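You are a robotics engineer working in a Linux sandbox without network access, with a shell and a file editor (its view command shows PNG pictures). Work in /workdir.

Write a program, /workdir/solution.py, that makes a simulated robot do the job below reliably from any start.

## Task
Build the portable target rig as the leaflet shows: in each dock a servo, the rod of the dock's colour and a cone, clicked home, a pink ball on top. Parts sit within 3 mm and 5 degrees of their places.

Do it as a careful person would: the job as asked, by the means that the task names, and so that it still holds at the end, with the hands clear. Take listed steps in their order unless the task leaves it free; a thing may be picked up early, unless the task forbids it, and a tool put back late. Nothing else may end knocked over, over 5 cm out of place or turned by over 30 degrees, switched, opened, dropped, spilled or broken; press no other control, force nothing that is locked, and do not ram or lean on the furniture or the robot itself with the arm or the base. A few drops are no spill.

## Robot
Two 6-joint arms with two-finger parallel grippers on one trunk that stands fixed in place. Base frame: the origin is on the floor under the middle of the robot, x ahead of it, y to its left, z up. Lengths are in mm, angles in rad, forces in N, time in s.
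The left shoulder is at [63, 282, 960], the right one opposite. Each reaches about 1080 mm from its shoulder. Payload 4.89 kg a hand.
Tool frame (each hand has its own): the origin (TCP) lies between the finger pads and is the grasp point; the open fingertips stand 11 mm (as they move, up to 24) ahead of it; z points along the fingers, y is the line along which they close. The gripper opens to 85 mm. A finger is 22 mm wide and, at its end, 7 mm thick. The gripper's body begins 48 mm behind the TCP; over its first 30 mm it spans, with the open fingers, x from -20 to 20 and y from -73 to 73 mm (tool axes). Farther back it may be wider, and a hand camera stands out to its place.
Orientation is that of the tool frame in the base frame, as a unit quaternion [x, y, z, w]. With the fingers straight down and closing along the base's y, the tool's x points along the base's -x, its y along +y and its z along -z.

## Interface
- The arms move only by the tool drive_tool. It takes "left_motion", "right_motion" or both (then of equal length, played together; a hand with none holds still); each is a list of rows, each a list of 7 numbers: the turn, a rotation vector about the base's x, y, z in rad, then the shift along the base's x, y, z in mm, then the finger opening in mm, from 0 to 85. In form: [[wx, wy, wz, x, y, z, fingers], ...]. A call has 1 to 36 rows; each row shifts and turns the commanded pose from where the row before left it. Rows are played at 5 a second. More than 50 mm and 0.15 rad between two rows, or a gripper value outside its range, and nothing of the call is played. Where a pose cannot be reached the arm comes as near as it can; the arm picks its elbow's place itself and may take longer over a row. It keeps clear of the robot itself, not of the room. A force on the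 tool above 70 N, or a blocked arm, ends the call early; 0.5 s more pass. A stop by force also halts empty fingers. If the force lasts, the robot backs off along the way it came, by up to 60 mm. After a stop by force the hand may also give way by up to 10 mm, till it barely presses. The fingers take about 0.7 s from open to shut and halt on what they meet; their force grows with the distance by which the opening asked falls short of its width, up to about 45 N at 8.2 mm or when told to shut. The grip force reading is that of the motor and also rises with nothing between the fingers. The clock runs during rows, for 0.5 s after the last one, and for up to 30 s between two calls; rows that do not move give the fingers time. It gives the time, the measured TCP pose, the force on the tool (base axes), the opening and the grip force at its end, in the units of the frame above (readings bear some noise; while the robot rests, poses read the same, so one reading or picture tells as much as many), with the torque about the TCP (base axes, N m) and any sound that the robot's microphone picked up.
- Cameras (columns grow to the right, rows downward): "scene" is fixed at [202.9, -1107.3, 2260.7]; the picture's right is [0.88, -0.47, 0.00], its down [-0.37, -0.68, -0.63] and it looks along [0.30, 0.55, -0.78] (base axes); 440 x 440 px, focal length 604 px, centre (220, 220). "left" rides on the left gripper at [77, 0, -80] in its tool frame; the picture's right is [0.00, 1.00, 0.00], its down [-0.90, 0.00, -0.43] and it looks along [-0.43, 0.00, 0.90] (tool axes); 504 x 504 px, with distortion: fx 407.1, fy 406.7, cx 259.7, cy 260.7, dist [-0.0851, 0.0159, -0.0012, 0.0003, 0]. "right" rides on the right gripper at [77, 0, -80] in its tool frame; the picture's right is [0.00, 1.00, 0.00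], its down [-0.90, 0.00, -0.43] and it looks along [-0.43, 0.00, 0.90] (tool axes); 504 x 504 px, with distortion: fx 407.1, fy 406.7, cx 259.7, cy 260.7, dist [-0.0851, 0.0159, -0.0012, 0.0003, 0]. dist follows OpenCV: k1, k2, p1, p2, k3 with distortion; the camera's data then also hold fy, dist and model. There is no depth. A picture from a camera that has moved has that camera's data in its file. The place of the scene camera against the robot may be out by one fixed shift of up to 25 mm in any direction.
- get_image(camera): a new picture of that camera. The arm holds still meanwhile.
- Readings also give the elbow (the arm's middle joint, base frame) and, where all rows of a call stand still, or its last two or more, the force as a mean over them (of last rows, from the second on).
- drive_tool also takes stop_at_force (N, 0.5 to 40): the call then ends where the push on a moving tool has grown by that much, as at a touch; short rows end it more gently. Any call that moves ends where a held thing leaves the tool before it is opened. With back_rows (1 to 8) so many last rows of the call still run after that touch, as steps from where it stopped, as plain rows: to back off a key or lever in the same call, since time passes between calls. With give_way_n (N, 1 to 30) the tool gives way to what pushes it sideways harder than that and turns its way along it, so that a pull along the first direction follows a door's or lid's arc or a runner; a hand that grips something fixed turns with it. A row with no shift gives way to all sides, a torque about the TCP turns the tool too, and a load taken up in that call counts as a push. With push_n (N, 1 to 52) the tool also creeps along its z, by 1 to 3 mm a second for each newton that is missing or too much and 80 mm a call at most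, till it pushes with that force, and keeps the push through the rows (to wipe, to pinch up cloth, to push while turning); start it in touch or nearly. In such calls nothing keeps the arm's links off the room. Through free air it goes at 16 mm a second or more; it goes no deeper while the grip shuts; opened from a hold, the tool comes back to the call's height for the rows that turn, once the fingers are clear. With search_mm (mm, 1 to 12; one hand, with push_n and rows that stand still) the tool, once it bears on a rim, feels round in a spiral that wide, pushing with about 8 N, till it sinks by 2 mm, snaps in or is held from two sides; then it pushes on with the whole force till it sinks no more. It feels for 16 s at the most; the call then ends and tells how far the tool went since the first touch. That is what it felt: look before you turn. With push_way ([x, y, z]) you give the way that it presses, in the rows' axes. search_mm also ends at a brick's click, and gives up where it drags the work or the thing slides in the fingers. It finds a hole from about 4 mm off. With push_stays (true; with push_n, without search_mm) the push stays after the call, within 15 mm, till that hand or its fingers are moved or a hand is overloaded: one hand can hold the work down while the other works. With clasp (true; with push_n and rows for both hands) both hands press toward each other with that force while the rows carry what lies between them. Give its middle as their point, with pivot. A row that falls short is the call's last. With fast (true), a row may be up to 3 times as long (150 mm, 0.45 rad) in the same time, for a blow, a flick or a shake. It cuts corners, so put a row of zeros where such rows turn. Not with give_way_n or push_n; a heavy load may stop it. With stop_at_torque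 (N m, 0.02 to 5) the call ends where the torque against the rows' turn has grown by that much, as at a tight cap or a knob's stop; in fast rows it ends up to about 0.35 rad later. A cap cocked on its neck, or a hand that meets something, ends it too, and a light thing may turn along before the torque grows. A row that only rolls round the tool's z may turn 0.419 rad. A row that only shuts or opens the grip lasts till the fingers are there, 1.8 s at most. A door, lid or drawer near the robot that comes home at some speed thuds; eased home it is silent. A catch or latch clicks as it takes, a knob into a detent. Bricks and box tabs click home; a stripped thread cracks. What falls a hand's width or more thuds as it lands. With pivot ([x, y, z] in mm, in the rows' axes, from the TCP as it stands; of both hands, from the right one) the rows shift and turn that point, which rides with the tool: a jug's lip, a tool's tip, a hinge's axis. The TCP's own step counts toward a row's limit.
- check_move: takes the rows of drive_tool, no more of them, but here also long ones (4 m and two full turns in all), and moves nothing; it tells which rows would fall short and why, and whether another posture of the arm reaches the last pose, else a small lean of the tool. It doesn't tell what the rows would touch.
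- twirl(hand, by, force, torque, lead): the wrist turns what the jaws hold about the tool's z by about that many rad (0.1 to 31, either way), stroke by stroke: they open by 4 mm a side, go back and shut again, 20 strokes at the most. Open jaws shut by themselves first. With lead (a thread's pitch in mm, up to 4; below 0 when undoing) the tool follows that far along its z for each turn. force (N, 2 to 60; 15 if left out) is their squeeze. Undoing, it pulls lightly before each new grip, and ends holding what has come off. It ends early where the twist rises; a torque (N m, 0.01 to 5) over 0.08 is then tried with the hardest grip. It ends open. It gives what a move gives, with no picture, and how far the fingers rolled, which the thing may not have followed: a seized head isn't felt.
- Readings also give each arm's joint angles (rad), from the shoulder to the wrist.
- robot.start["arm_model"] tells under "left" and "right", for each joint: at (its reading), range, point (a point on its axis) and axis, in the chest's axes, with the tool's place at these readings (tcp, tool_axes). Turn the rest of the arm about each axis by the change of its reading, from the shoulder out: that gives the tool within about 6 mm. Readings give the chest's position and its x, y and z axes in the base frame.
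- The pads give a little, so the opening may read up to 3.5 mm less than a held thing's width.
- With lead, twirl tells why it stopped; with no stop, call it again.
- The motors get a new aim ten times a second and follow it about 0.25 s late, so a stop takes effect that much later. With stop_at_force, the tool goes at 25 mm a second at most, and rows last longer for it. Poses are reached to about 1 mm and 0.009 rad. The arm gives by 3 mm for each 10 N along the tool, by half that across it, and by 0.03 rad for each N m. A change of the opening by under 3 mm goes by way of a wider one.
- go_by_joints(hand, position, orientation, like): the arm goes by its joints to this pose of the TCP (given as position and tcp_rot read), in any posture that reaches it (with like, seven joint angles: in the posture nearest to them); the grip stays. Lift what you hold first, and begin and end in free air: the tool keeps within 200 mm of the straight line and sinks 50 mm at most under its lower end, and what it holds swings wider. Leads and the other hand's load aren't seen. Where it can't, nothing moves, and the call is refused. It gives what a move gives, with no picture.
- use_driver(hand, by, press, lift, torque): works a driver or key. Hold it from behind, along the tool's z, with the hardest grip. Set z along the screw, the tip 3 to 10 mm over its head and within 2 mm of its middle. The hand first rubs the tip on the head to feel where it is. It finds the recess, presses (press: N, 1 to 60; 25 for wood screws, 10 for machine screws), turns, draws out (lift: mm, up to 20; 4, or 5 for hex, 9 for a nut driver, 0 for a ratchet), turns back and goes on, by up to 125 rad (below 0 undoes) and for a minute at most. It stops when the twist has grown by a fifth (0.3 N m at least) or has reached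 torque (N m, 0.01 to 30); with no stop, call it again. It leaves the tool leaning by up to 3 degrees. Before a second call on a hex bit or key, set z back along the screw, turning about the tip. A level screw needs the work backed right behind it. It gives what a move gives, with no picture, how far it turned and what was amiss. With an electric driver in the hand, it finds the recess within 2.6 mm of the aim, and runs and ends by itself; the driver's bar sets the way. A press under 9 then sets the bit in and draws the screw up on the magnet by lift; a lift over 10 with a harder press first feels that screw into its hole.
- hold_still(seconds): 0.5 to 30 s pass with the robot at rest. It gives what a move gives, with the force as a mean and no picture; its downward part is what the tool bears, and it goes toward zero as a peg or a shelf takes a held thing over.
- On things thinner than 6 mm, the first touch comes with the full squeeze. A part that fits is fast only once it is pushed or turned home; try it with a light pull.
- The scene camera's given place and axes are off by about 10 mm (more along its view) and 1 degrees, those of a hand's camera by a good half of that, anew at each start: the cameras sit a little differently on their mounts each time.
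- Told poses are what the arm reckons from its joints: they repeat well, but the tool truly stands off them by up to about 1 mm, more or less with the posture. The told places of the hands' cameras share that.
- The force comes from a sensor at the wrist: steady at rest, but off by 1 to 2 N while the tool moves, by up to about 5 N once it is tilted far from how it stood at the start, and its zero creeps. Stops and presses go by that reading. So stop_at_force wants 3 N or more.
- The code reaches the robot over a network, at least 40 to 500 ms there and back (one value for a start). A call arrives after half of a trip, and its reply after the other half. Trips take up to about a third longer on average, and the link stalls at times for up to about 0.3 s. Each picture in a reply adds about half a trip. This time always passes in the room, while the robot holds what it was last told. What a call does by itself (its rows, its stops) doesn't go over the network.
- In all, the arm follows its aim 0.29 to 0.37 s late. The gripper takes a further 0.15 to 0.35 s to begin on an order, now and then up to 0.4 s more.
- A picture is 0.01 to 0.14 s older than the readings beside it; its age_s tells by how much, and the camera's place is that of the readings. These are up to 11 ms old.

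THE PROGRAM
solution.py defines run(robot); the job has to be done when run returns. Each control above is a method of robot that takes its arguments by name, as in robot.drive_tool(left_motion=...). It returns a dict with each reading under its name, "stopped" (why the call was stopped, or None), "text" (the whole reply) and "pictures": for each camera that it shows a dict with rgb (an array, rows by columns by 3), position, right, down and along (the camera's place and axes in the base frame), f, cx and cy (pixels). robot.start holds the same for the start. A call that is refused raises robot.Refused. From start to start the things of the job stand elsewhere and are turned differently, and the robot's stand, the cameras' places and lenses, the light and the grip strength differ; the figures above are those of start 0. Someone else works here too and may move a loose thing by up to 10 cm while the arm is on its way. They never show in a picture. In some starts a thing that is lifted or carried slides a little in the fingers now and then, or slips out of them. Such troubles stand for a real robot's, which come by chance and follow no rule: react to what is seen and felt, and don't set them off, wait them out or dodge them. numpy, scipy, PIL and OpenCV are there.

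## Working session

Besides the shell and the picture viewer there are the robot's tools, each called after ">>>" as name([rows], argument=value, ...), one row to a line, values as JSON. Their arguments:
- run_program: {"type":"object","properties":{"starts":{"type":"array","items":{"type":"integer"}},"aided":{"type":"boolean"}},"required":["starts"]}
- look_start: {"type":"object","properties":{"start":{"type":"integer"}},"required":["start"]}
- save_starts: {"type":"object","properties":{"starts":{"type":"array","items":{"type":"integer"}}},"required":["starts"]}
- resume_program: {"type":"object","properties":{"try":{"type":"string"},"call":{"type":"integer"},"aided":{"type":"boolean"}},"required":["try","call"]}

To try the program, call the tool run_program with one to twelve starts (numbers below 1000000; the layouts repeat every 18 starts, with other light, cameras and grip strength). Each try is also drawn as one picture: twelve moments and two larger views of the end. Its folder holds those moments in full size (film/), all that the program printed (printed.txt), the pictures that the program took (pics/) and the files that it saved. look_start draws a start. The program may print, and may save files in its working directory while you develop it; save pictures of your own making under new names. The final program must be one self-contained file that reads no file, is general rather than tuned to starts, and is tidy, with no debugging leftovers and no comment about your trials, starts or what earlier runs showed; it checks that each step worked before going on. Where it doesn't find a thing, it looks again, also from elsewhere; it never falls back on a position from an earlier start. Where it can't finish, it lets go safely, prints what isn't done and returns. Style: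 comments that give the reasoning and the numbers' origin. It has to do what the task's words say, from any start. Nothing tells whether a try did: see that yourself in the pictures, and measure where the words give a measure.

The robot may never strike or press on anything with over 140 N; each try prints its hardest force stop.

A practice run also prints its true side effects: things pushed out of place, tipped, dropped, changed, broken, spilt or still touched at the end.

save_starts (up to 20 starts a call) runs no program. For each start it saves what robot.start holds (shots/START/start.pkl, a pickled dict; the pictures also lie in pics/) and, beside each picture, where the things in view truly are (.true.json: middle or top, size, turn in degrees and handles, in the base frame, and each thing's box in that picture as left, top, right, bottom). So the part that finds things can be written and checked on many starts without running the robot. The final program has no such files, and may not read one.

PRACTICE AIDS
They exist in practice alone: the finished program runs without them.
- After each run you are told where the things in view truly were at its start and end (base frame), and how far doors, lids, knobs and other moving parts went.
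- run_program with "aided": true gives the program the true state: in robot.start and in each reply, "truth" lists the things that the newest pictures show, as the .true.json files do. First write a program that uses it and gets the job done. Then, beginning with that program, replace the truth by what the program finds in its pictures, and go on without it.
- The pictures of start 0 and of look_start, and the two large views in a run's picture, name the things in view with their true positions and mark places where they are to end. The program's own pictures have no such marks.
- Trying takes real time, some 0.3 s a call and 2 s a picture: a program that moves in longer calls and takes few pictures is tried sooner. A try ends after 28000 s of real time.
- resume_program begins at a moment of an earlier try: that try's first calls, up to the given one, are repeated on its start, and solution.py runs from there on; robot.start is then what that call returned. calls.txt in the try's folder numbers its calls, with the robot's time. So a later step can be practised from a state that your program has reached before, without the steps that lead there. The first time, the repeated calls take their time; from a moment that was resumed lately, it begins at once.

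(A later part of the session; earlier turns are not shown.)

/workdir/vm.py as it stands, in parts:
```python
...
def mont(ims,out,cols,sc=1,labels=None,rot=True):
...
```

```bash
cd /workdir && cat build.py dev.py vm.py truth.py xlib.py mk.sh ba0.py e3.py
```

```text
import glob,sys
def source(files=None): return ''.join(open(f).read() for f in files or sorted(glob.glob('/workdir/src/*.py')))
if __name__=='__main__':
    s=source()+''.join('\n\n'+open(f).read() for f in sys.argv[1:])
    compile(s,'solution.py','exec'); open('/workdir/solution.py','w').write(s); print(len(s.splitlines()),'lines')
import os; os.environ['OMP_NUM_THREADS']=os.environ['OPENBLAS_NUM_THREADS']='1'
import glob,pickle,time,sys,json
for _f in sorted(glob.glob('/workdir/src/*.py')): exec(compile(open(_f).read(),_f,'exec'))
from vm import mont
np.set_printoptions(precision=2,suppress=True,linewidth=170)
def draw(view,bodies,others=(),k=2,crop=None,gamma=0.65):
    im=cv2.resize((255*(view.rgb/255)**gamma).astype(np.uint8),None,fx=k,fy=k,interpolation=cv2.INTER_CUBIC)
    for b in bodies:
        l=outline(view,b,[o for o in list(others)+list(bodies) if o.T is not b.T]+view.fingers())
        if not len(l.points): continue
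        uv=view.project(apply(b.T,l.points))
        off,st=find_edges(view,uv,l.normals,l.contrast,3)
        for p,o,s in zip(uv,off,st):
            q=np.round((p+.5)*k-.5).astype(int); im[max(q[1],0):q[1]+1+(k>1.5),max(q[0],0):q[0]+1+(k>1.5)]=(0,255,0) if abs(o)<1.3 and s>.1 else (255,0,0)
    if crop is not None:
        c,w=crop; c=np.round(view.project(c)*k).astype(int); im=cv2.copyMakeBorder(im,w,w,w,w,cv2.BORDER_CONSTANT); c=np.clip(c,0,int(504*k)-1); im=im[c[1]:c[1]+2*w,c[0]:c[0]+2*w]
    return im
import sys, cv2, numpy as np, pickle
def mont(ims,out,cols,sc=1,labels=None,rot=True):
    o=[]
    for i,im in enumerate(ims):
        im=im[::-1,::-1] if rot else im
        im=cv2.resize(im,None,fx=sc,fy=sc,interpolation=cv2.INTER_CUBIC if sc>1 else cv2.INTER_AREA).copy()
        cv2.putText(im,str(labels[i] if labels is not None else i),(3,16),0,0.55,(255,255,0),1); o.append(im)
    while len(o)%cols:o.append(o[0]*0)
    cv2.imwrite(out,np.vstack([np.hstack(o[i:i+cols]) for i in range(0,len(o),cols)])[:,:,::-1])
import json
def truth(s):
    out={}
    for c in ('scene','right','left'):
        for t in json.load(open(f'shots/{s}/pics/000_{c}.true.json'))['things']:
            out[(t['name'],tuple(t['centre']))]=t
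    return sorted(out.values(),key=lambda t:(t['name'],t['centre'][1]))
if __name__=='__main__':
    for s in range(18):
        T=truth(s)
        print('start',s)
        for n in ('servo','cone','target ball','rod'):
            print('  ',n,' '.join('%s(%d,%d,%d|%d%s)'%(t['name'][:3] if n=='rod' else '',*t['centre'],t['yaw'],(' T%d'%t['tilt'] if t['tilt'] else '')) for t in T if n in t['name']))
        print('  other',[t['name'] for t in T if not any(n in t['name'] for n in ('servo','cone','target ball','rod'))])
import numpy as np, time, pickle
from scipy.spatial.transform import Rotation as Rot
DOWN=np.diag([-1.,1.,-1.])
CAM_P=np.array([77.,0,-80]); CAM_R=np.array([[0,1,0],[-0.9022,0,-0.4314],[-0.4314,0,0.9022]]).T
def Rz(a): return Rot.from_rotvec([0,0,a]).as_matrix()
def Ry(a): return Rot.from_rotvec([0,a,0]).as_matrix()
def Rx(a): return Rot.from_rotvec([a,0,0]).as_matrix()
rad=np.radians
class X:
    def __init__(s,robot):
        s.r=robot; s.last=robot.start; s.g={h:min(85,robot.start[h+'_finger_gap']) for h in('left','right')}; s.n=0
    def pose(s,h): return np.array(s.last[h+'_position']),Rot.from_quat(s.last[h+'_tcp_rot']).as_matrix()
    def call(s,name,**k):
        t=time.time(); r=getattr(s.r,name)(**k)
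        if 'left_position' in r or 'right_position' in r: s.last={**s.last,**r}
        s.n+=1
        return r
    def show(s,h,r,tag=''):
        print(s.n,tag,h,'t',r.get('t'),r.get(h+'_position'),'F',r.get(h+'_force'),'T',r.get(h+'_wrist_torque'),'gap',r.get(h+'_finger_gap'),r.get(h+'_gripper_force'),'stop',r['stopped'],{k:v for k,v in r.items() if not k.startswith(('left_','right_','chest')) and 'allow a turn' not in k and k not in('t','text','pictures','stopped','truth','arm_model')})
    def move(s,h,p=None,R=None,g=None,step=45,rstep=0.14,hold=0,tag='',**k):
        p0,R0=s.pose(h)
        p=p0 if p is None else np.array(p,float); R=R0 if R is None else R
        if g is not None: s.g[h]=g
        w=Rot.from_matrix(R@R0.T).as_rotvec(); d=p-p0
        n=int(max(1,np.ceil(np.linalg.norm(d)/step),np.ceil(np.linalg.norm(w)/rstep)))
        rows=[[*map(float,w/n),*map(float,d/n),s.g[h]]]*n+[[0]*6+[s.g[h]]]*hold
        while rows:
            r=s.call('drive_tool',**{h+'_motion':rows[:36]},**k); rows=rows[36:]
            if r['stopped']: break
        s.show(h,r,tag)
        return r
    def aim(s,h,target,dist,yaw,pitch):
        # camera looks at target; pitch 0 = straight down, yaw about z
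        R=Rz(rad(yaw))@Ry(-rad(pitch)+np.arcsin(.4314))@DOWN
        along=R@CAM_R[:,2]
        return np.array(target)-dist*along-R@CAM_P,R
    def pic(s,h,name=None):
        r=s.call('get_image',camera=h)
        return r['pictures'][h]
def ik(h,p,R):
    s=1 if h=='left' else -1
    B=np.array([60,s*420,960.]); z=R[:,2]; W=np.array(p)-242*z; d=W-B
    psi=np.arctan2(d[1],d[0])+s*np.arcsin(134/np.hypot(d[0],d[1]))
    u=np.array([np.cos(psi),np.sin(psi),0]); n=np.array([-u[1],u[0],0])
    a=np.cross(z,n); a/=np.linalg.norm(a)
    w=W-100*a-B; L=np.hypot(w@u,w[2])
    j7=-s*np.arctan2(np.cross(-a,R[:,0])@z,-a@R[:,0])
    return L,j7,w[2]+960
def aim(target,dist,yaw,pitch,roll=0):
    R=Rz(rad(yaw))@Ry(-rad(pitch)+np.arcsin(.4314))@DOWN
    along=R@CAM_R[:,2]
    R=Rot.from_rotvec(along*rad(roll)).as_matrix()@R
    return np.array(target)-dist*along-R@CAM_P,R
def keep(x,h,tag,store,cam=None):
    r=x.call('get_image',camera=cam or h)
    store.append({'tag':tag,'hand':cam or h,'pic':r['pictures'][cam or h],'read':{k:v for k,v in x.last.items() if k not in('pictures','text','arm_model')},'keys':list(r.keys())})
#!/bin/bash
cat xlib.py $1 > solution.py
from mod0 import *
import pickle,sys
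from vm import mont
np.set_printoptions(precision=2,suppress=True,linewidth=160)
S=[s for s in pickle.load(open('runs/004_start0/views.pkl','rb')) if s['tag']=='plate']
mounts={'left':np.eye(4),'right':np.eye(4)}
V=[View(s['pic'],s['hand'],85,mounts) for s in S]
if len(sys.argv)>1:
    for v,s in zip(V,S):
        h=s['hand'];v.told=pose(s['read'][h+'_position'],Rotation.from_quat(s['read'][h+'_tcp_rot']).as_matrix())@CAMERA_IN_TOOL
d=dict(PLATE0); keys=[k for k in d if k not in('H','x1','p','x2')]
T=upright((825,-19,740),0)
n=len(V); N=12+6+len(keys)+6*n+2
fs={'left':1.,'right':1.}
for it,reach in enumerate((16,12,8,8,8,6,6,5,4,4,3,3,3,3,2,2,2,2)):
    M=plate_model(d); pert={k:plate_model({**d,k:d[k]+.2}) for k in keys} if it>3 else None
    H=np.zeros((N,N)); g=np.zeros(N); res=[]
    def prior(i,sig,cur):
        sig=np.atleast_1d(sig); j=i+np.arange(len(sig)); H[j,j]+=1/sig**2; g[j]-=cur/sig**2
    for k,h in enumerate(mounts): prior(6*k,np.r_[[.01]*3,[5]*3],twist_between(np.eye(4),mounts[h])); prior(N-2+k,.01 if it>3 else 1e-6,fs[h]-1)
    prior(12,np.r_[1e-5,1e-5,1,100,100,.01],0*np.zeros(6)); prior(18,np.ones(len(keys))*2,0)
    for i,v in enumerate(V):
        o=18+len(keys)+6*i; prior(o,POSE_NOISE,twist_between(np.eye(4),v.nudge))
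        b=Body(M if it>2 else [m for m in M if m.look in('red','blue','yellow','green','plate')],T); l=outline(v,b,v.fingers())
        off,w,J,hits=edge_terms(v,b,l,reach)
        A=np.zeros((len(off),N)); k=list(mounts).index(v.hand)
        A[:,12:18]=J; A[:,6*k:6*k+6]=-J@carry(inverse(v.T)@T); A[:,o:o+6]=-J@carry(inverse(v.told@v.nudge)@T)
        A[:,N-2+k]=((v.project(apply(T,l.points))-v.centre)*l.normals).sum(1)
        if pert: A[:,18:18+len(keys)]=dim_jac(v,lambda k:pert[k],d,keys,T,l)
        H+=(A.T*w)@A; g+=(A.T*w)@off; res.append((hits/l.weights.sum(),np.sqrt(w@off**2/w.sum())))
    x=np.linalg.solve(H,g)
    for k,h in enumerate(mounts): mounts[h]=twisted(mounts[h],x[6*k:6*k+6]); fs[h]+=x[N-2+k]
    T=twisted(T,x[12:18])
    for j,k in enumerate(keys): d[k]+=x[18+j]
    for i,v in enumerate(V):
        o=18+len(keys)+6*i; v.nudge=twisted(v.nudge,x[o:o+6]); v.focal=np.array([407.1,406.7])*fs[v.hand]
    print(it,np.mean(res,0))
sig=np.sqrt(np.diag(np.linalg.inv(H)))
print({k:round(float(v),2) for k,v in d.items()}); print(T[:3,3],np.degrees(heading(T[:3,0])),fs,sig[-2:]*100)
for k,h in enumerate(mounts): t=twist_between(np.eye(4),mounts[h]); print(h,np.degrees(t[:3]),t[3:],'+-',np.degrees(sig[6*k:6*k+3]),sig[6*k+3:6*k+6])
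nd=np.array([twist_between(np.eye(4),v.nudge) for v in V])*[1e3,1e3,1e3,1,1,1]; print('nudge rms',np.sqrt((nd**2).mean(0)))
if len(sys.argv)==1:
    pickle.dump((mounts,T,[v.nudge for v in V],fs),open('cal0.pkl','wb'))
    mont([draw(V[i],[Body(M,T)]) for i in(1,11)],'v/a.png',2,0.8)
def grasp_R(close_deg,tilt):
    # closing axis at azimuth close_deg, tool leaning so that it points toward azimuth close_deg-90
    return Rz(rad(close_deg-90))@Ry(-rad(tilt))@DOWN
def fine(x,h,p,R,**k):
    x.move(h,p,R,hold=1,**k)
def push(x,h,n,rows=8,tag='push',**k):
    r=x.call('drive_tool',**{h+'_motion':[[0]*6+[x.g[h]]]*rows},push_n=n,push_way=[0,0,-1],**k); x.show(h,r,tag); return r
def run(robot):
    x=X(robot); S=[]; h='left'
    x.move('right',[480,-420,1080],DOWN)
    # A: straight, exact, thin grip
    R=grasp_R(-136+90+180,0)
    x.move(h,[673,158,900],R,g=55); fine(x,h,[673,158,787],R); x.move(h,g=0,tag='shut'); keep(x,h,'A0',S)
    x.move(h,[673,158,860]); R=grasp_R(180,0)
    x.move(h,[790,130,860],R); fine(x,h,[790,130,815],R); keep(x,h,'A1',S)
    for i in range(8):
        p,_=x.pose(h); x.move(h,[790,130,810-2.5*i],R,hold=2,tag='down')
        if abs(x.last['left_force'][2])>30: break
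    push(x,h,35); keep(x,h,'A2',S)
    p,_=x.pose(h); x.move(h,p+[0,0,4],stop_at_force=8,hold=2,tag='pull')
    x.move(h,g=55,tag='open'); p,_=x.pose(h); x.move(h,p+[0,0,110])
    # B: wide grip, 2.5 mm off, search
    R=grasp_R(-57+180,0)
    x.move(h,[657,21,900],R,g=75); fine(x,h,[657,21,790],R); x.move(h,g=0,tag='shut')
    x.move(h,[657,21,860]); R=grasp_R(90,0)
    x.move(h,[792,-18.5,860],R); fine(x,h,[792,-18.5,816],R); keep(x,h,'B1',S)
    x.move(h,[792,-18.5,798],R,stop_at_force=6,tag='touch')
    push(x,h,35,4,search_mm=5); keep(x,h,'B2',S)
    push(x,h,35)
    x.move(h,g=75,tag='open'); p,_=x.pose(h); x.move(h,p+[0,0,130])
    # red rod, straight, on the sleeve
    R=DOWN
    x.move(h,[801,276,980],R,g=30); fine(x,h,[801,276,797],R); x.move(h,g=0,tag='shut')
    x.move(h,[801,276,830],step=10,tag='lift');x.move(h,[801,276,950]); x.move(h,[790,130,950]); fine(x,h,[790,130,896],R); keep(x,h,'R1',S)
    for i in range(14):
        x.move(h,[790,130,889-2*i],R,hold=2,tag='down')
        if abs(x.last['left_force'][2])>30: break
    push(x,h,35); keep(x,h,'R2',S)
    x.move(h,g=30,tag='open'); p,_=x.pose(h); x.move(h,p+[0,0,110])
    # yellow rod, tilted 35, on the shaft, 2 mm off
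    R=grasp_R(60,35)
    x.move(h,[791,345,1000],R,g=30); x.move(h,[791-60*np.cos(rad(30)),345+30,900]); fine(x,h,[791,345,822],R); x.move(h,g=0,tag='shut')
    x.move(h,[791,345,860],step=10,tag='lift');x.move(h,[791,345,1030]); x.move(h,[791.5,-18.5,1030]); fine(x,h,[791.5,-18.5,922],R); keep(x,h,'Y1',S)
    x.move(h,[791.5,-18.5,900],R,stop_at_force=6,tag='touch')
    push(x,h,35,4,search_mm=5); keep(x,h,'Y2',S)
    push(x,h,35)
    x.move(h,g=30,tag='open'); p,_=x.pose(h); x.move(h,p-100*R[:,2]); x.move(h,[600,350,1060],DOWN,g=85)
    # cone by the rim onto the yellow rod
    h='right'; R=grasp_R(105,25)
    x.move(h,[850,-205,950],R,g=70); fine(x,h,[893,-193,802],R); x.move(h,g=0,tag='shut'); keep(x,h,'C0',S)
    x.move(h,[893,-193,900]); x.move(h,[840,-150,1020]); x.move(h,[790,-20,1020]); fine(x,h,[790,-20,985],R); keep(x,h,'C1',S)
    x.move(h,[790,-20,955],R,stop_at_force=6,tag='touch')
    push(x,h,35,4,search_mm=5); keep(x,h,'C2',S)
    push(x,h,35)
    x.move(h,g=70,tag='open'); p,_=x.pose(h); x.move(h,p+[-20,-20,70])
    # ball
    R=DOWN
    x.move(h,[661,-289,1000],R,g=85); fine(x,h,[661,-289,775],R)
    for g in (58,55,52,48): x.move(h,g=g,hold=2,tag='shut')
    x.move(h,[661,-289,1040]); R=grasp_R(110,20); x.move(h,[790,-20,1040],R); keep(x,h,'K1',S)
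    x.move(h,[790,-20,970],R,stop_at_force=4,tag='touch')
    x.move(h,g=80,hold=2,tag='open'); p,_=x.pose(h); x.move(h,p+[-20,-20,70]); keep(x,h,'K2',S)
    p,R=aim([790,50,900],380,30,70); x.move(h,[620,-100,1050]); x.move(h,p,R); keep(x,h,'end',S)
    pickle.dump(S,open('views.pkl','wb'))
```

```bash
cd /workdir && python3 truth.py | cut -c1-260 && ls shots/0 shots/0/pics runs runs/*| head -60
```

```text
start 0
   servo (657,21,782|-57) (673,158,782|-136) (712,320,782|147) (1092,350,782|-132)
   cone (1049,-338,769|43) (912,-268,779|81) (893,-193,779|-9)
   target ball (717,-556,769|-177 T86) (642,-398,769|-156) (661,-289,769|-20) (1002,-189,769|-57) (979,19,769|96)
   rod blu(855,390,827|-82) gre(875,252,817|-82) red(801,276,787|-82) yel(791,345,797|-82)
  other []
start 1
   servo (705,395,782|156) (974,474,782|-179) (719,475,782|-89) (834,509,782|-175)
   cone (839,-242,759|-83 T68) (829,-150,779|-56) (974,44,769|-165)
   target ball (781,-568,769|-60) (612,-414,769|93 T81) (656,-233,769|126) (971,-193,769|88 T62) (671,-135,769|175)
   rod blu(901,380,827|-84) gre(916,241,817|-84) red(843,268,787|-84) yel(835,338,797|-84)
  other []
start 2
   servo (662,-31,782|-168) (721,217,782|26) (693,333,782|-4) (692,388,782|-15)
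   cone (1019,-474,769|-170) (674,-220,769|-44) (876,-32,779|35)
   target ball (684,-608,769|23) (880,-608,769|-138) (653,-486,769|36) (638,-343,769|-30) (1061,-321,769|79)
   rod blu(873,375,827|-91) gre(871,235,817|-91) red(801,271,787|-91) yel(802,341,797|-91)
  other []
start 3
   servo (994,334,782|-81) (735,337,782|120) (1005,478,782|173) (701,487,782|-37)
   cone (981,-483,769|146) (793,-265,771|-170) (811,-41,779|-3)
   target ball (782,-467,769|-173) (621,-223,769|79) (1022,-71,769|-178) (683,-35,769|94) (973,54,769|-25)
   rod blu(907,499,827|-91) gre(905,359,817|-91) red(835,395,787|-91) yel(836,465,797|-91)
  other []
start 4
   servo (969,235,782|-88) (715,353,782|141) (975,405,782|9) (714,423,782|145)
   cone (849,-437,769|49) (770,-434,769|-22) (885,-151,762|-135 T62) (988,-65,769|-169)
   target ball (645,-306,769|-107) (783,-270,775|-90) (611,-198,769|-95 T93) (787,-134,775|-77 T10)
   rod blu(877,481,827|-97) gre(861,342,817|-97) red(796,385,787|-97) yel(804,455,797|-97)
  other []
start 5
   servo (706,212,782|-147) (996,234,782|153) (1034,403,782|-143) (1030,515,782|-10)
   cone (917,-314,779|176) (993,-115,769|161) (953,62,757|32 T71)
   target ball (730,-462,769|150) (920,-455,769|43) (739,-264,775|-89) (663,-221,775|-89) (689,-16,769|89)
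   rod blu(820,507,827|-59) gre(892,387,817|-59) red(814,381,787|-59) yel(778,441,797|-59)
  other []
start 6
   servo (686,97,782|-174) (1022,243,782|160) (663,261,782|69) (782,513,782|62)
   cone (898,-318,779|82) (642,-194,769|-39) (851,-45,779|71)
   target ball (800,-541,769|-156) (635,-470,769|-37) (642,-334,769|150) (1019,-110,769|170) (665,-91,769|66)
   rod blu(937,377,827|-87) gre(944,237,817|-87) red(872,269,787|-87) yel(869,339,797|-87)
  other []
start 7
   servo (668,127,782|-157) (652,281,782|112) (1070,346,782|-43) (858,415,782|153)
   cone (1073,-243,769|61) (1002,-57,769|27) (1000,98,769|164)
   target ball (942,-584,769|117) (771,-284,775|-150 T4) (970,-225,769|-142) (678,-218,769|169) (686,-124,769|147)
   rod blu(844,332,827|-84) gre(858,193,817|-84) red(785,221,787|-84) yel(778,291,797|-84)
  other []
start 8
   servo (672,176,782|-128) (760,354,782|47) (1034,365,782|-112) (716,459,782|-177)
   cone (968,-438,769|-143) (1048,-76,769|-92) (992,127,769|159)
   target ball (850,-449,769|-45) (707,-314,775|-90) (1070,-191,769|137) (650,-82,769|-124) (1010,44,769|-16)
   rod blu(920,484,827|-91) gre(918,344,817|-91) red(849,380,787|-91) yel(850,450,797|-91)
  other []
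start 9
   servo (649,117,782|107) (912,264,782|-50) (953,444,782|69) (668,482,782|144)
   cone (982,-479,756|-168 T71) (685,-410,781|44) (756,-34,779|-116)
   target ball (790,-564,769|18) (698,-324,775|-84) (652,-193,769|-152 T75) (949,-125,769|66) (669,-82,769|63)
   rod blu(842,412,827|-99) gre(821,274,817|-99) red(757,319,787|-99) yel(768,388,797|-99)
  other []
start 10
   servo (671,134,782|148) (742,264,782|30) (675,344,782|-73) (802,411,782|21)
   cone (723,-583,769|82) (914,-447,779|142) (664,-210,769|-150)
   target ball (845,-622,769|104) (629,-534,769|-134) (783,-508,775|-90) (785,-284,775|-10 T1) (951,-243,769|23)
   rod blu(975,334,827|-91) gre(972,194,817|-91) red(902,231,787|-91) yel(904,301,797|-91)
  other []
start 11
   servo (972,141,782|-68) (660,203,782|33) (743,305,782|-5) (697,409,782|22)
   cone (966,-460,779|3) (695,-127,769|63) (849,-47,779|19)
   target ball (697,-558,769|-168) (651,-380,769|-9) (783,-370,775|-90) (783,-282,775|-90) (958,-175,769|-64)
   rod blu(890,400,827|-60) gre(960,279,817|-60) red(882,274,787|-60) yel(847,335,797|-60)
  other []
start 12
   servo (663,7,782|73) (984,51,782|-95) (652,166,782|-124) (874,399,782|-130)
   cone (1074,-369,769|-95) (765,-184,779|74) (833,-105,779|167)
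   target ball (790,-625,769|-97) (783,-420,775|-90) (643,-401,769|115) (783,-332,775|-90) (664,-226,769|40)
   rod blu(830,321,827|-88) gre(836,182,817|-88) red(765,214,787|-88) yel(762,284,797|-88)
  other []
start 13
   servo (670,-89,782|-6) (651,14,782|-140) (652,158,782|-67) (723,251,782|-125)
   cone (858,-564,779|-108) (914,-455,779|87) (1014,-178,769|-16)
   target ball (711,-667,769|157) (783,-558,775|-90) (732,-334,775|-52 T10) (999,-292,769|-6) (640,-240,769|161)
   rod blu(945,313,827|-116) gre(883,188,817|-116) red(836,250,787|-116) yel(867,313,797|-116)
  other []
start 14
   servo (1012,288,782|-87) (1077,290,782|-22) (675,397,782|155) (916,493,782|-108)
   cone (896,-508,769|-70) (1057,-297,769|-56) (934,-146,769|-43)
   target ball (692,-511,769|-153) (707,-276,775|-90) (786,-184,775|-81 T11) (690,-152,769|177) (675,-64,769|103)
   rod blu(923,418,827|-88) gre(928,278,817|-88) red(857,311,787|-88) yel(854,381,797|-88)
  other []
start 15
   servo (1041,141,782|78) (641,164,782|-69) (684,292,782|-99) (1042,574,782|-3)
   cone (698,-435,769|153) (770,-234,781|153) (964,40,769|-145)
   target ball (861,-481,769|131) (958,-451,769|-149) (698,-309,775|-175 T10) (1048,-142,769|151) (671,43,769|66)
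   rod blu(871,507,827|-85) gre(883,367,817|-85) red(810,396,787|-85) yel(804,466,797|-85)
  other []
start 16
   servo (987,126,782|-120) (1002,264,782|101) (705,357,782|-62) (753,430,782|144)
   cone (847,-248,762|0 T62) (760,-234,769|-134) (957,-135,769|-12)
   target ball (781,-574,769|-62) (885,-565,769|33) (783,-458,775|-90) (653,-444,769|61) (654,-173,769|-134)
   rod blu(927,389,827|-101) gre(900,251,817|-101) red(838,299,787|-101) yel(851,368,797|-101)
  other []
start 17
   servo (649,137,782|73) (984,236,782|123) (1062,402,782|92) (773,485,782|164)
   cone (868,-421,779|-144) (849,-170,779|93) (1045,53,769|-55)
   target ball (778,-550,769|130) (904,-546,769|-82) (633,-484,769|135) (631,-215,769|92) (991,-158,769|113)
   rod blu(871,379,827|-83) gre(888,241,817|-83) red(814,267,787|-83) yel(806,336,797|-83)
  other []
runs:
002_start1
003_start0
004_start0
005_start0

runs/002_start1:
pics

runs/003_start0:
calls.txt
film
film.png
pics
printed.txt
solution.py

runs/004_start0:
calls.txt
film
film.png
pics
printed.txt
solution.py
views.pkl

runs/005_start0:
calls.txt
film
film.png
pics
printed.txt
solution.py
views.pkl

shots/0:
pics
start.pkl

shots/0/pics:
000_left.json
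000_left.png
000_left.true.json
000_right.json
000_right.png
000_right.true.json
000_scene.json
000_scene.png
000_scene.true.json
```

View /workdir/start0/pics/000_scene.png

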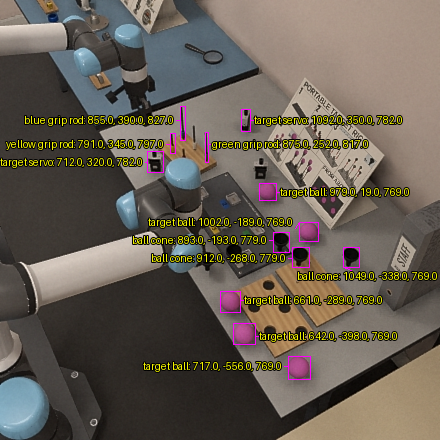

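```bash
cd /workdir && cat > t.py <<'EOF'
from dev import *
for s in range(18):
    S=pickle.load(open(f'shots/{s}/start.pkl','rb'))
    print(s,S['left_position'],S['left_tcp_rot'],S['right_position'],S['right_tcp_rot'],S['chest position'],S['pictures']['left']['f'],S['pictures']['left']['rgb'].shape, np.round(S['pictures']['scene']['position']))
print(S.keys()); print(S['text'][:1500]); print({k:v for k,v in S['pictures']['left'].items() if k!='rgb'})
EOF
python3 t.py; cat runs/005_start0/calls.txt | head -30; cat runs/005_start0/printed.txt | cut -c1-330 | sed -n 1,100p | grep -E "push|touch|shut|pull"
```

```text
0 [673.8, 297.5, 1022.1] [0.0, 1.0, 0.0, 0.0] [564.3, -244.2, 1028.1] [0.0, 1.0, 0.0, 0.0] [-0.1, 0.1, 960.0] 407.1 (504, 504, 3) [  203. -1107.  2261.]
1 [524.7, 197.4, 1078.6] [0.001, 1.0, 0.0, 0.001] [704.0, -340.1, 1028.0] [0.0, 1.0, 0.0, 0.0] [0.0, 0.1, 960.1] 407.1 (504, 504, 3) [ -57. 1603. 2266.]
2 [539.1, 154.1, 987.9] [0.0, 1.0, 0.0, 0.0] [641.3, -343.0, 998.1] [0.0, 1.0, 0.001, 0.0] [-0.1, -0.0, 960.2] 407.1 (504, 504, 3) [ 612.  428. 1702.]
3 [554.4, 309.5, 1039.1] [0.0, 1.0, 0.0, 0.0] [594.3, -261.9, 1057.7] [0.0, 1.0, 0.0, 0.0] [-0.0, -0.2, 960.1] 407.1 (504, 504, 3) [ 614.  781. 1542.]
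4 [656.3, 377.0, 1060.6] [0.0, 1.0, 0.0, 0.0] [634.8, -214.6, 996.4] [0.0, 1.0, 0.001, 0.0] [-0.2, -0.1, 960.0] 407.1 (504, 504, 3) [ 526. -790. 1872.]
5 [685.1, 411.9, 1037.3] [0.0, 1.0, 0.0, 0.0] [605.6, -162.6, 1083.0] [0.0, 1.0, 0.0, 0.0] [-0.1, -0.1, 960.1] 407.1 (504, 504, 3) [ 280. 1286. 2037.]
6 [545.1, 261.0, 1019.3] [0.0, 1.0, 0.0, 0.0] [562.9, -249.7, 1059.7] [0.0, 1.0, 0.0, 0.0] [-0.0, -0.1, 960.1] 407.1 (504, 504, 3) [ 498.  552. 1703.]
7 [602.5, 147.7, 1011.2] [-0.001, 1.0, 0.0, -0.001] [584.2, -300.5, 1081.8] [0.0, 1.0, 0.0, 0.0] [-0.1, -0.0, 960.0] 407.1 (504, 504, 3) [ 572. -937. 1403.]
8 [567.0, 352.7, 1025.0] [0.0, 1.0, 0.0, 0.0] [689.1, -233.9, 1023.0] [0.001, 1.0, 0.0, 0.0] [0.1, 0.1, 959.9] 407.1 (504, 504, 3) [ 597.  693. 1653.]
9 [640.2, 202.9, 1081.6] [0.0, 1.0, 0.0, 0.0] [706.6, -291.1, 1030.3] [0.0, 1.0, 0.0, 0.0] [0.1, -0.0, 959.9] 407.1 (504, 504, 3) [ 524.  749. 1449.]
10 [631.3, 138.1, 1048.5] [0.0, 1.0, 0.0, 0.0] [594.7, -309.9, 992.2] [0.0, 1.0, 0.0, 0.0] [-0.1, -0.2, 960.0] 407.1 (504, 504, 3) [  126. -1050.  2255.]
11 [543.3, 139.2, 1025.4] [0.0, 1.0, -0.001, 0.001] [596.6, -313.7, 981.9] [0.001, 1.0, 0.0, 0.0] [-0.1, 0.2, 960.0] 407.1 (504, 504, 3) [ 544. -823. 1536.]
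12 [540.5, 146.6, 1061.1] [0.0, 1.0, 0.0, 0.0] [537.5, -359.6, 1070.6] [0.0, 1.0, 0.0, -0.001] [0.0, 0.1, 960.1] 407.1 (504, 504, 3) [ 459.  636. 1484.]
13 [545.4, 130.2, 1059.6] [0.0, 1.0, 0.0, 0.001] [619.5, -307.2, 1057.2] [0.0, 1.0, 0.0, 0.0] [0.2, 0.1, 960.1] 407.1 (504, 504, 3) [ 620.  586. 1484.]
14 [535.4, 282.0, 1075.4] [-0.001, 1.0, 0.0, 0.0] [537.2, -162.0, 1020.1] [0.001, 1.0, 0.003, -0.003] [-0.0, -0.2, 960.2] 407.1 (504, 504, 3) [ 378. -465. 1708.]
15 [569.6, 262.1, 1026.6] [0.0, 1.0, 0.0, 0.0] [672.8, -300.8, 1031.3] [0.0, 1.0, 0.0, 0.001] [0.2, -0.0, 959.9] 407.1 (504, 504, 3) [ 362.  981. 1902.]
16 [650.2, 319.4, 998.9] [0.001, 1.0, 0.0, 0.0] [505.7, -242.2, 1031.1] [0.001, 1.0, 0.0, 0.001] [-0.1, -0.2, 960.0] 407.1 (504, 504, 3) [ 491. -609. 1720.]
17 [401.9, 594.1, 1076.3] [-0.001, 1.0, 0.0, 0.0] [673.7, -412.1, 1011.5] [-0.002, 1.0, -0.001, -0.001] [-0.1, -0.0, 960.0] 407.1 (504, 504, 3) [ 453.  938. 1449.]
dict_keys(['stopped', 'text', 't', 'left_position', 'left_tcp_rot', 'left_force', 'left_wrist_torque', 'left_finger_gap', 'left_gripper_force', 'left_joint angles', 'left_elbow', 'right_position', 'right_tcp_rot', 'right_force', 'right_wrist_torque', 'right_finger_gap', 'right_gripper_force', 'right_joint angles', 'right_elbow', 'chest position', 'chest axes', 'pictures', 'arm_model'])
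t: 0.0
left_position: [401.9, 594.1, 1076.3]
left_tcp_rot: [-0.001, 1.0, 0.0, 0.0]
left_force: [0.0, 0.0, 0.0]
left_wrist_torque: [0.0, 0.0, 0.0]
left_finger_gap: 85.2
left_gripper_force: 0.1
left_joint angles: [-0.827, -0.311, 0.0, 2.0, 1.689, 1.571, -0.827]
left_elbow: [-23.1, 319.9, 1365.1]
right_position: [673.7, -412.1, 1011.5]
right_tcp_rot: [-0.002, 1.0, -0.001, -0.001]
right_force: [0.0, 0.0, 0.0]
right_wrist_torque: [0.0, 0.0, 0.0]
right_finger_gap: 85.2
right_gripper_force: 0.1
right_joint angles: [-0.206, 0.297, 0.0, 1.566, 1.861, 1.573, -0.209]
right_elbow: [183.0, -439.1, 1366.1]
chest position: [-0.1, -0.0, 960.0]
chest axes: [[1.0, 0.0, 0.0], [0.0, 1.0, 0.0], [0.0, 0.0, 1.0]]
{'position': array([ 324.7,  594.5, 1156. ]), 'right': array([-0.,  1., -0.]), 'down': array([0.9 , 0.  , 0.43]), 'along': array([ 0.43,  0.  , -0.9 ]), 'f': 407.1, 'cx': 259.7, 'cy': 260.7, 'fy': 406.7, 'dist': array([-0.09,  0.02, -0.  ,  0.  ,  0.  ]), 'model': 'radial', 'age_s': 0.116}
1 1.8 s drive_tool
2 3.8 s drive_tool
3 5.3 s drive_tool
4 6.9 s drive_tool
5 7.0 s get_image
6 8.3 s drive_tool
7 10.2 s drive_tool
8 11.6 s drive_tool
9 11.7 s get_image
10 13.2 s drive_tool
11 14.6 s drive_tool
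12 16.0 s drive_tool
13 17.4 s drive_tool
14 18.7 s drive_tool
15 20.1 s drive_tool
16 21.5 s drive_tool
17 22.9 s drive_tool
18 25.3 s drive_tool
19 25.4 s get_image
20 26.6 s drive_tool
21 28.2 s drive_tool
22 29.6 s drive_tool
23 32.1 s drive_tool
24 33.7 s drive_tool
25 36.0 s drive_tool
26 37.1 s drive_tool
27 38.9 s drive_tool
28 40.1 s drive_tool
29 40.2 s get_image
30 41.6 s drive_tool
4 shut left t 6.9 [673.0, 158.2, 786.2] F [-0.2, -0.5, -0.3] T [0.08, -0.02, 0.0] gap 26.6 45.0 stop None {}
18 push left t 25.3 [790.1, 130.3, 799.4] F [-14.5, 5.2, 34.1] T [0.15, 0.04, -0.02] gap 26.6 44.8 stop None {}
20 pull left t 26.6 [790.0, 130.3, 799.4] F [-1.0, 0.3, 2.5] T [0.0, -0.05, 0.0] gap 26.6 45.0 stop stopped in row 3 (left hand): the force on the tool changed by as much as was asked; the commanded pose now lies on the row's line, as far along as the tool got {'stopped in row 3 (left hand)': "the force on the tool changed by as
25 shut left t 36.0 [657.2, 21.3, 790.2] F [0.4, 0.2, -0.5] T [-0.05, 0.05, 0.0] gap 48.1 43.8 stop None {}
30 touch left t 41.6 [792.3, -18.1, 810.8] F [-0.7, -0.2, 0.3] T [-0.01, 0.12, 0.01] gap 48.1 44.5 stop stopped in row 1 (left hand): the force on the tool changed by as much as was asked; the commanded pose now lies on the row's line, as far along as the tool got {'stopped in row 1 (left hand)': "the force on the tool changed b
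31 push left t 46.7 [790.4, -19.9, 803.3] F [-3.5, 1.8, 3.8] T [-0.01, 0.06, -0.01] gap 48.1 44.2 stop stopped in row 4 (left hand): it sank and bears again, or is held from two sides; the commanded pose is now the measured one {'the left tool went since the first touch': [-1.9, -1.9, -7.4], 'heard': 'snap', 'stopped in row 4 (l
33 push left t 49.2 [790.4, -19.9, 803.3] F [-12.0, 6.4, 34.0] T [0.1, 0.38, -0.03] gap 48.1 44.4 stop None {}
38 shut left t 58.7 [800.7, 276.0, 797.5] F [0.2, 0.4, -0.2] T [-0.05, 0.01, -0.01] gap 12.9 45.0 stop None {}
57 push left t 85.2 [789.9, 130.0, 872.5] F [-4.1, 3.3, 34.6] T [0.06, 0.21, -0.07] gap 12.9 44.7 stop None {}
64 shut left t 95.6 [791.5, 344.6, 822.0] F [0.7, -1.0, -0.4] T [0.08, -0.16, 0.07] gap 7.8 44.8 stop None {}
70 touch left t 106.4 [791.3, -19.3, 915.4] F [0.1, -1.4, -1.0] T [0.05, -0.08, 0.06] gap 7.8 44.9 stop stopped in row 1 (left hand): the force on the tool changed by as much as was asked; the commanded pose now lies on the row's line, as far along as the tool got {'stopped in row 1 (left hand)': "the force on the tool changed b
71 push left t 110.2 [791.8, -20.2, 897.2] F [-0.1, -1.8, 2.2] T [0.1, -0.04, 0.05] gap 7.8 44.8 stop stopped in row 4 (left hand): it sank and bears again, or is held from two sides; the commanded pose is now the measured one {'the left tool went since the first touch': [0.2, -0.8, -0.8], 'heard': 'snap', 'stopped in row 4 (lef
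73 push left t 112.8 [791.5, -20.1, 897.1] F [-2.6, -0.4, 34.8] T [0.27, 0.39, 0.06] gap 7.8 45.0 stop None {}
79 shut right t 127.9 [893.5, -192.3, 802.3] F [-2.1, 0.6, 0.4] T [-0.09, -0.27, -0.07] gap 48.1 44.8 stop None {}
86 touch right t 136.1 [790.3, -20.7, 962.3] F [-1.6, 0.5, 1.5] T [-0.17, -0.3, -0.06] gap 48.1 44.8 stop stopped in row 1 (right hand): the force on the tool changed by as much as was asked; the commanded pose now lies on the row's line, as far along as the tool got {'heard': 'snap', 'stopped in row 1 (right hand)': "the force 
87 push right t 153.5 [792.9, -16.3, 961.8] F [-7.2, -10.1, 7.4] T [-0.71, -0.26, 0.43] gap 47.7 43.0 stop None {'the right tool went since the first touch': [2.6, 4.3, -0.5]}
89 push right t 156.1 [793.4, -14.9, 955.2] F [-5.4, -8.0, 29.3] T [-0.14, -0.35, 0.35] gap 48.1 44.2 stop None {}
94 shut right t 166.5 [661.0, -288.1, 774.6] F [-0.9, -0.3, -0.5] T [0.03, -0.11, 0.03] gap 58.5 0.0 stop None {}
95 shut right t 168.7 [660.9, -288.1, 774.6] F [-1.1, -0.4, -0.5] T [0.05, -0.16, 0.03] gap 55.1 0.9 stop stopped in row 3 (right hand): the held thing left the tool; the commanded pose is now the measured one {'stopped in row 3 (right hand)': 'the held thing left the tool; the commanded pose is now the measured one'}
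96 shut right t 170.3 [660.9, -288.1, 774.5] F [-1.1, -0.1, -0.3] T [-0.01, -0.16, 0.03] gap 52.5 0.6 stop None {}
97 shut right t 172.1 [660.9, -288.1, 774.5] F [-1.6, -0.3, -0.6] T [0.03, -0.23, 0.03] gap 48.8 1.6 stop None {}
101 touch right t 179.8 [790.3, -20.1, 987.5] F [-1.5, 0.3, -0.2] T [-0.04, -0.21, -0.05] gap 48.8 1.3 stop stopped in row 2 (right hand): the force on the tool changed by as much as was asked; the commanded pose now lies on the row's line, as far along as the tool got {'stopped in row 2 (right hand)': "the force on the tool cha
```

```bash
cd /workdir && cat > t.py <<'EOF'
from dev import *
mont([pickle.load(open(f'shots/{s}/start.pkl','rb'))['pictures']['scene']['rgb'][40:440,60:440] for s in (1,4,5,9,13,16)],'v/a.png',3,1.4,labels=(1,4,5,9,13,16),rot=False)
EOF
python3 t.py
```

```text
(no output)
```

View /workdir/v/a.png

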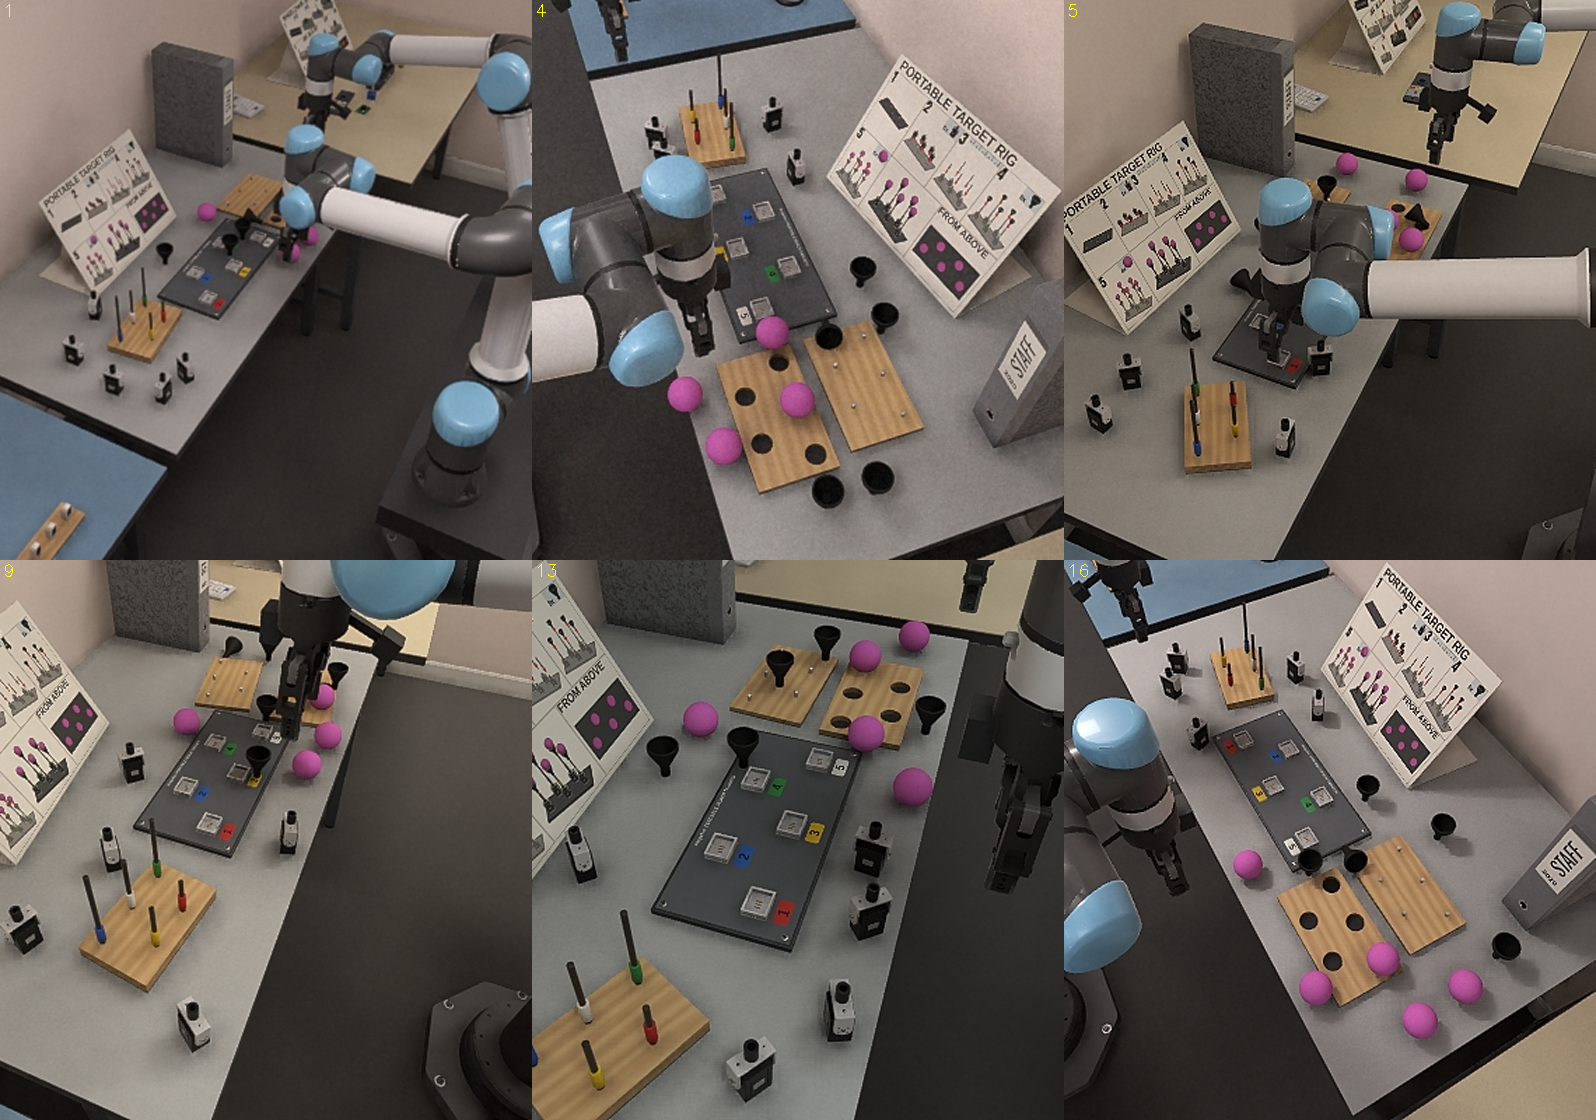

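```bash
cd /workdir && cat > t.py <<'EOF'
from dev import *
ims=[];lab=[]
for s in range(18):
    S=pickle.load(open(f'shots/{s}/start.pkl','rb'))
    for h in ('left','right'):
        im=S['pictures'][h]['rgb']; ims.append(im); lab.append(f'{s}{h[0]}')
mont(ims,'v/a.png',9,0.4,labels=lab)
S=pickle.load(open('runs/004_start0/views.pkl','rb'))
for s in S:
    im=s['pic']['rgb'].reshape(-1,3); print(s['tag'],s['hand'],im.mean(0),np.percentile(im[:,1],[50,80,95]))
EOF
python3 t.py
```

```text
plate left [98.14 89.32 82.63] [ 89. 129. 149.]
plate left [86.83 77.32 71.55] [ 68. 113. 128.]
plate left [89.27 81.7  75.45] [ 73. 119. 142.]
plate left [81.57 73.58 68.45] [ 69. 107. 127.]
plate left [108.2   97.22  89.11] [ 98. 134. 171.]
plate left [95.81 86.22 81.04] [ 80. 117. 148.]
plate left [88.12 80.24 75.09] [ 73. 116. 135.]
plate left [98.65 89.5  82.08] [ 93. 125. 144.]
plate left [86.95 77.99 73.12] [ 72. 112. 130.]
plate right [90.22 82.66 76.74] [ 76. 122. 138.]
plate right [88.34 82.12 76.28] [ 75. 125. 141.]
plate right [90.6  82.31 76.38] [ 73. 123. 140.]
plate right [78.3  72.13 67.26] [ 72. 107. 124.]
plate right [91.25 82.87 76.51] [ 75. 118. 169.]
plate right [92.89 85.73 80.77] [ 79. 123. 143.]
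plate right [88.62 81.27 76.92] [ 74. 118. 138.]
plate right [85.18 77.58 70.54] [ 76. 117. 128.]
plate right [90.75 83.93 78.2 ] [ 76. 125. 139.]
fing left [102.58  95.73  89.15] [110. 129. 135.]
fing left [106.85  99.49  92.46] [116. 138. 144.]
fing left [102.58  95.38  88.5 ] [113. 136. 142.]
fing left [98.7  91.68 85.01] [110. 133. 140.]
fing left [96.92 90.11 83.6 ] [109. 132. 139.]
grip right [111.52 101.59  93.03] [114. 154. 170.]
grip right [105.74  96.26  88.13] [108. 147. 163.]
grip right [105.33  95.82  87.65] [108. 147. 162.]
grip right [104.87  95.46  87.39] [107. 146. 161.]
grip right [112.65 102.65  94.09] [116. 158. 174.]
```

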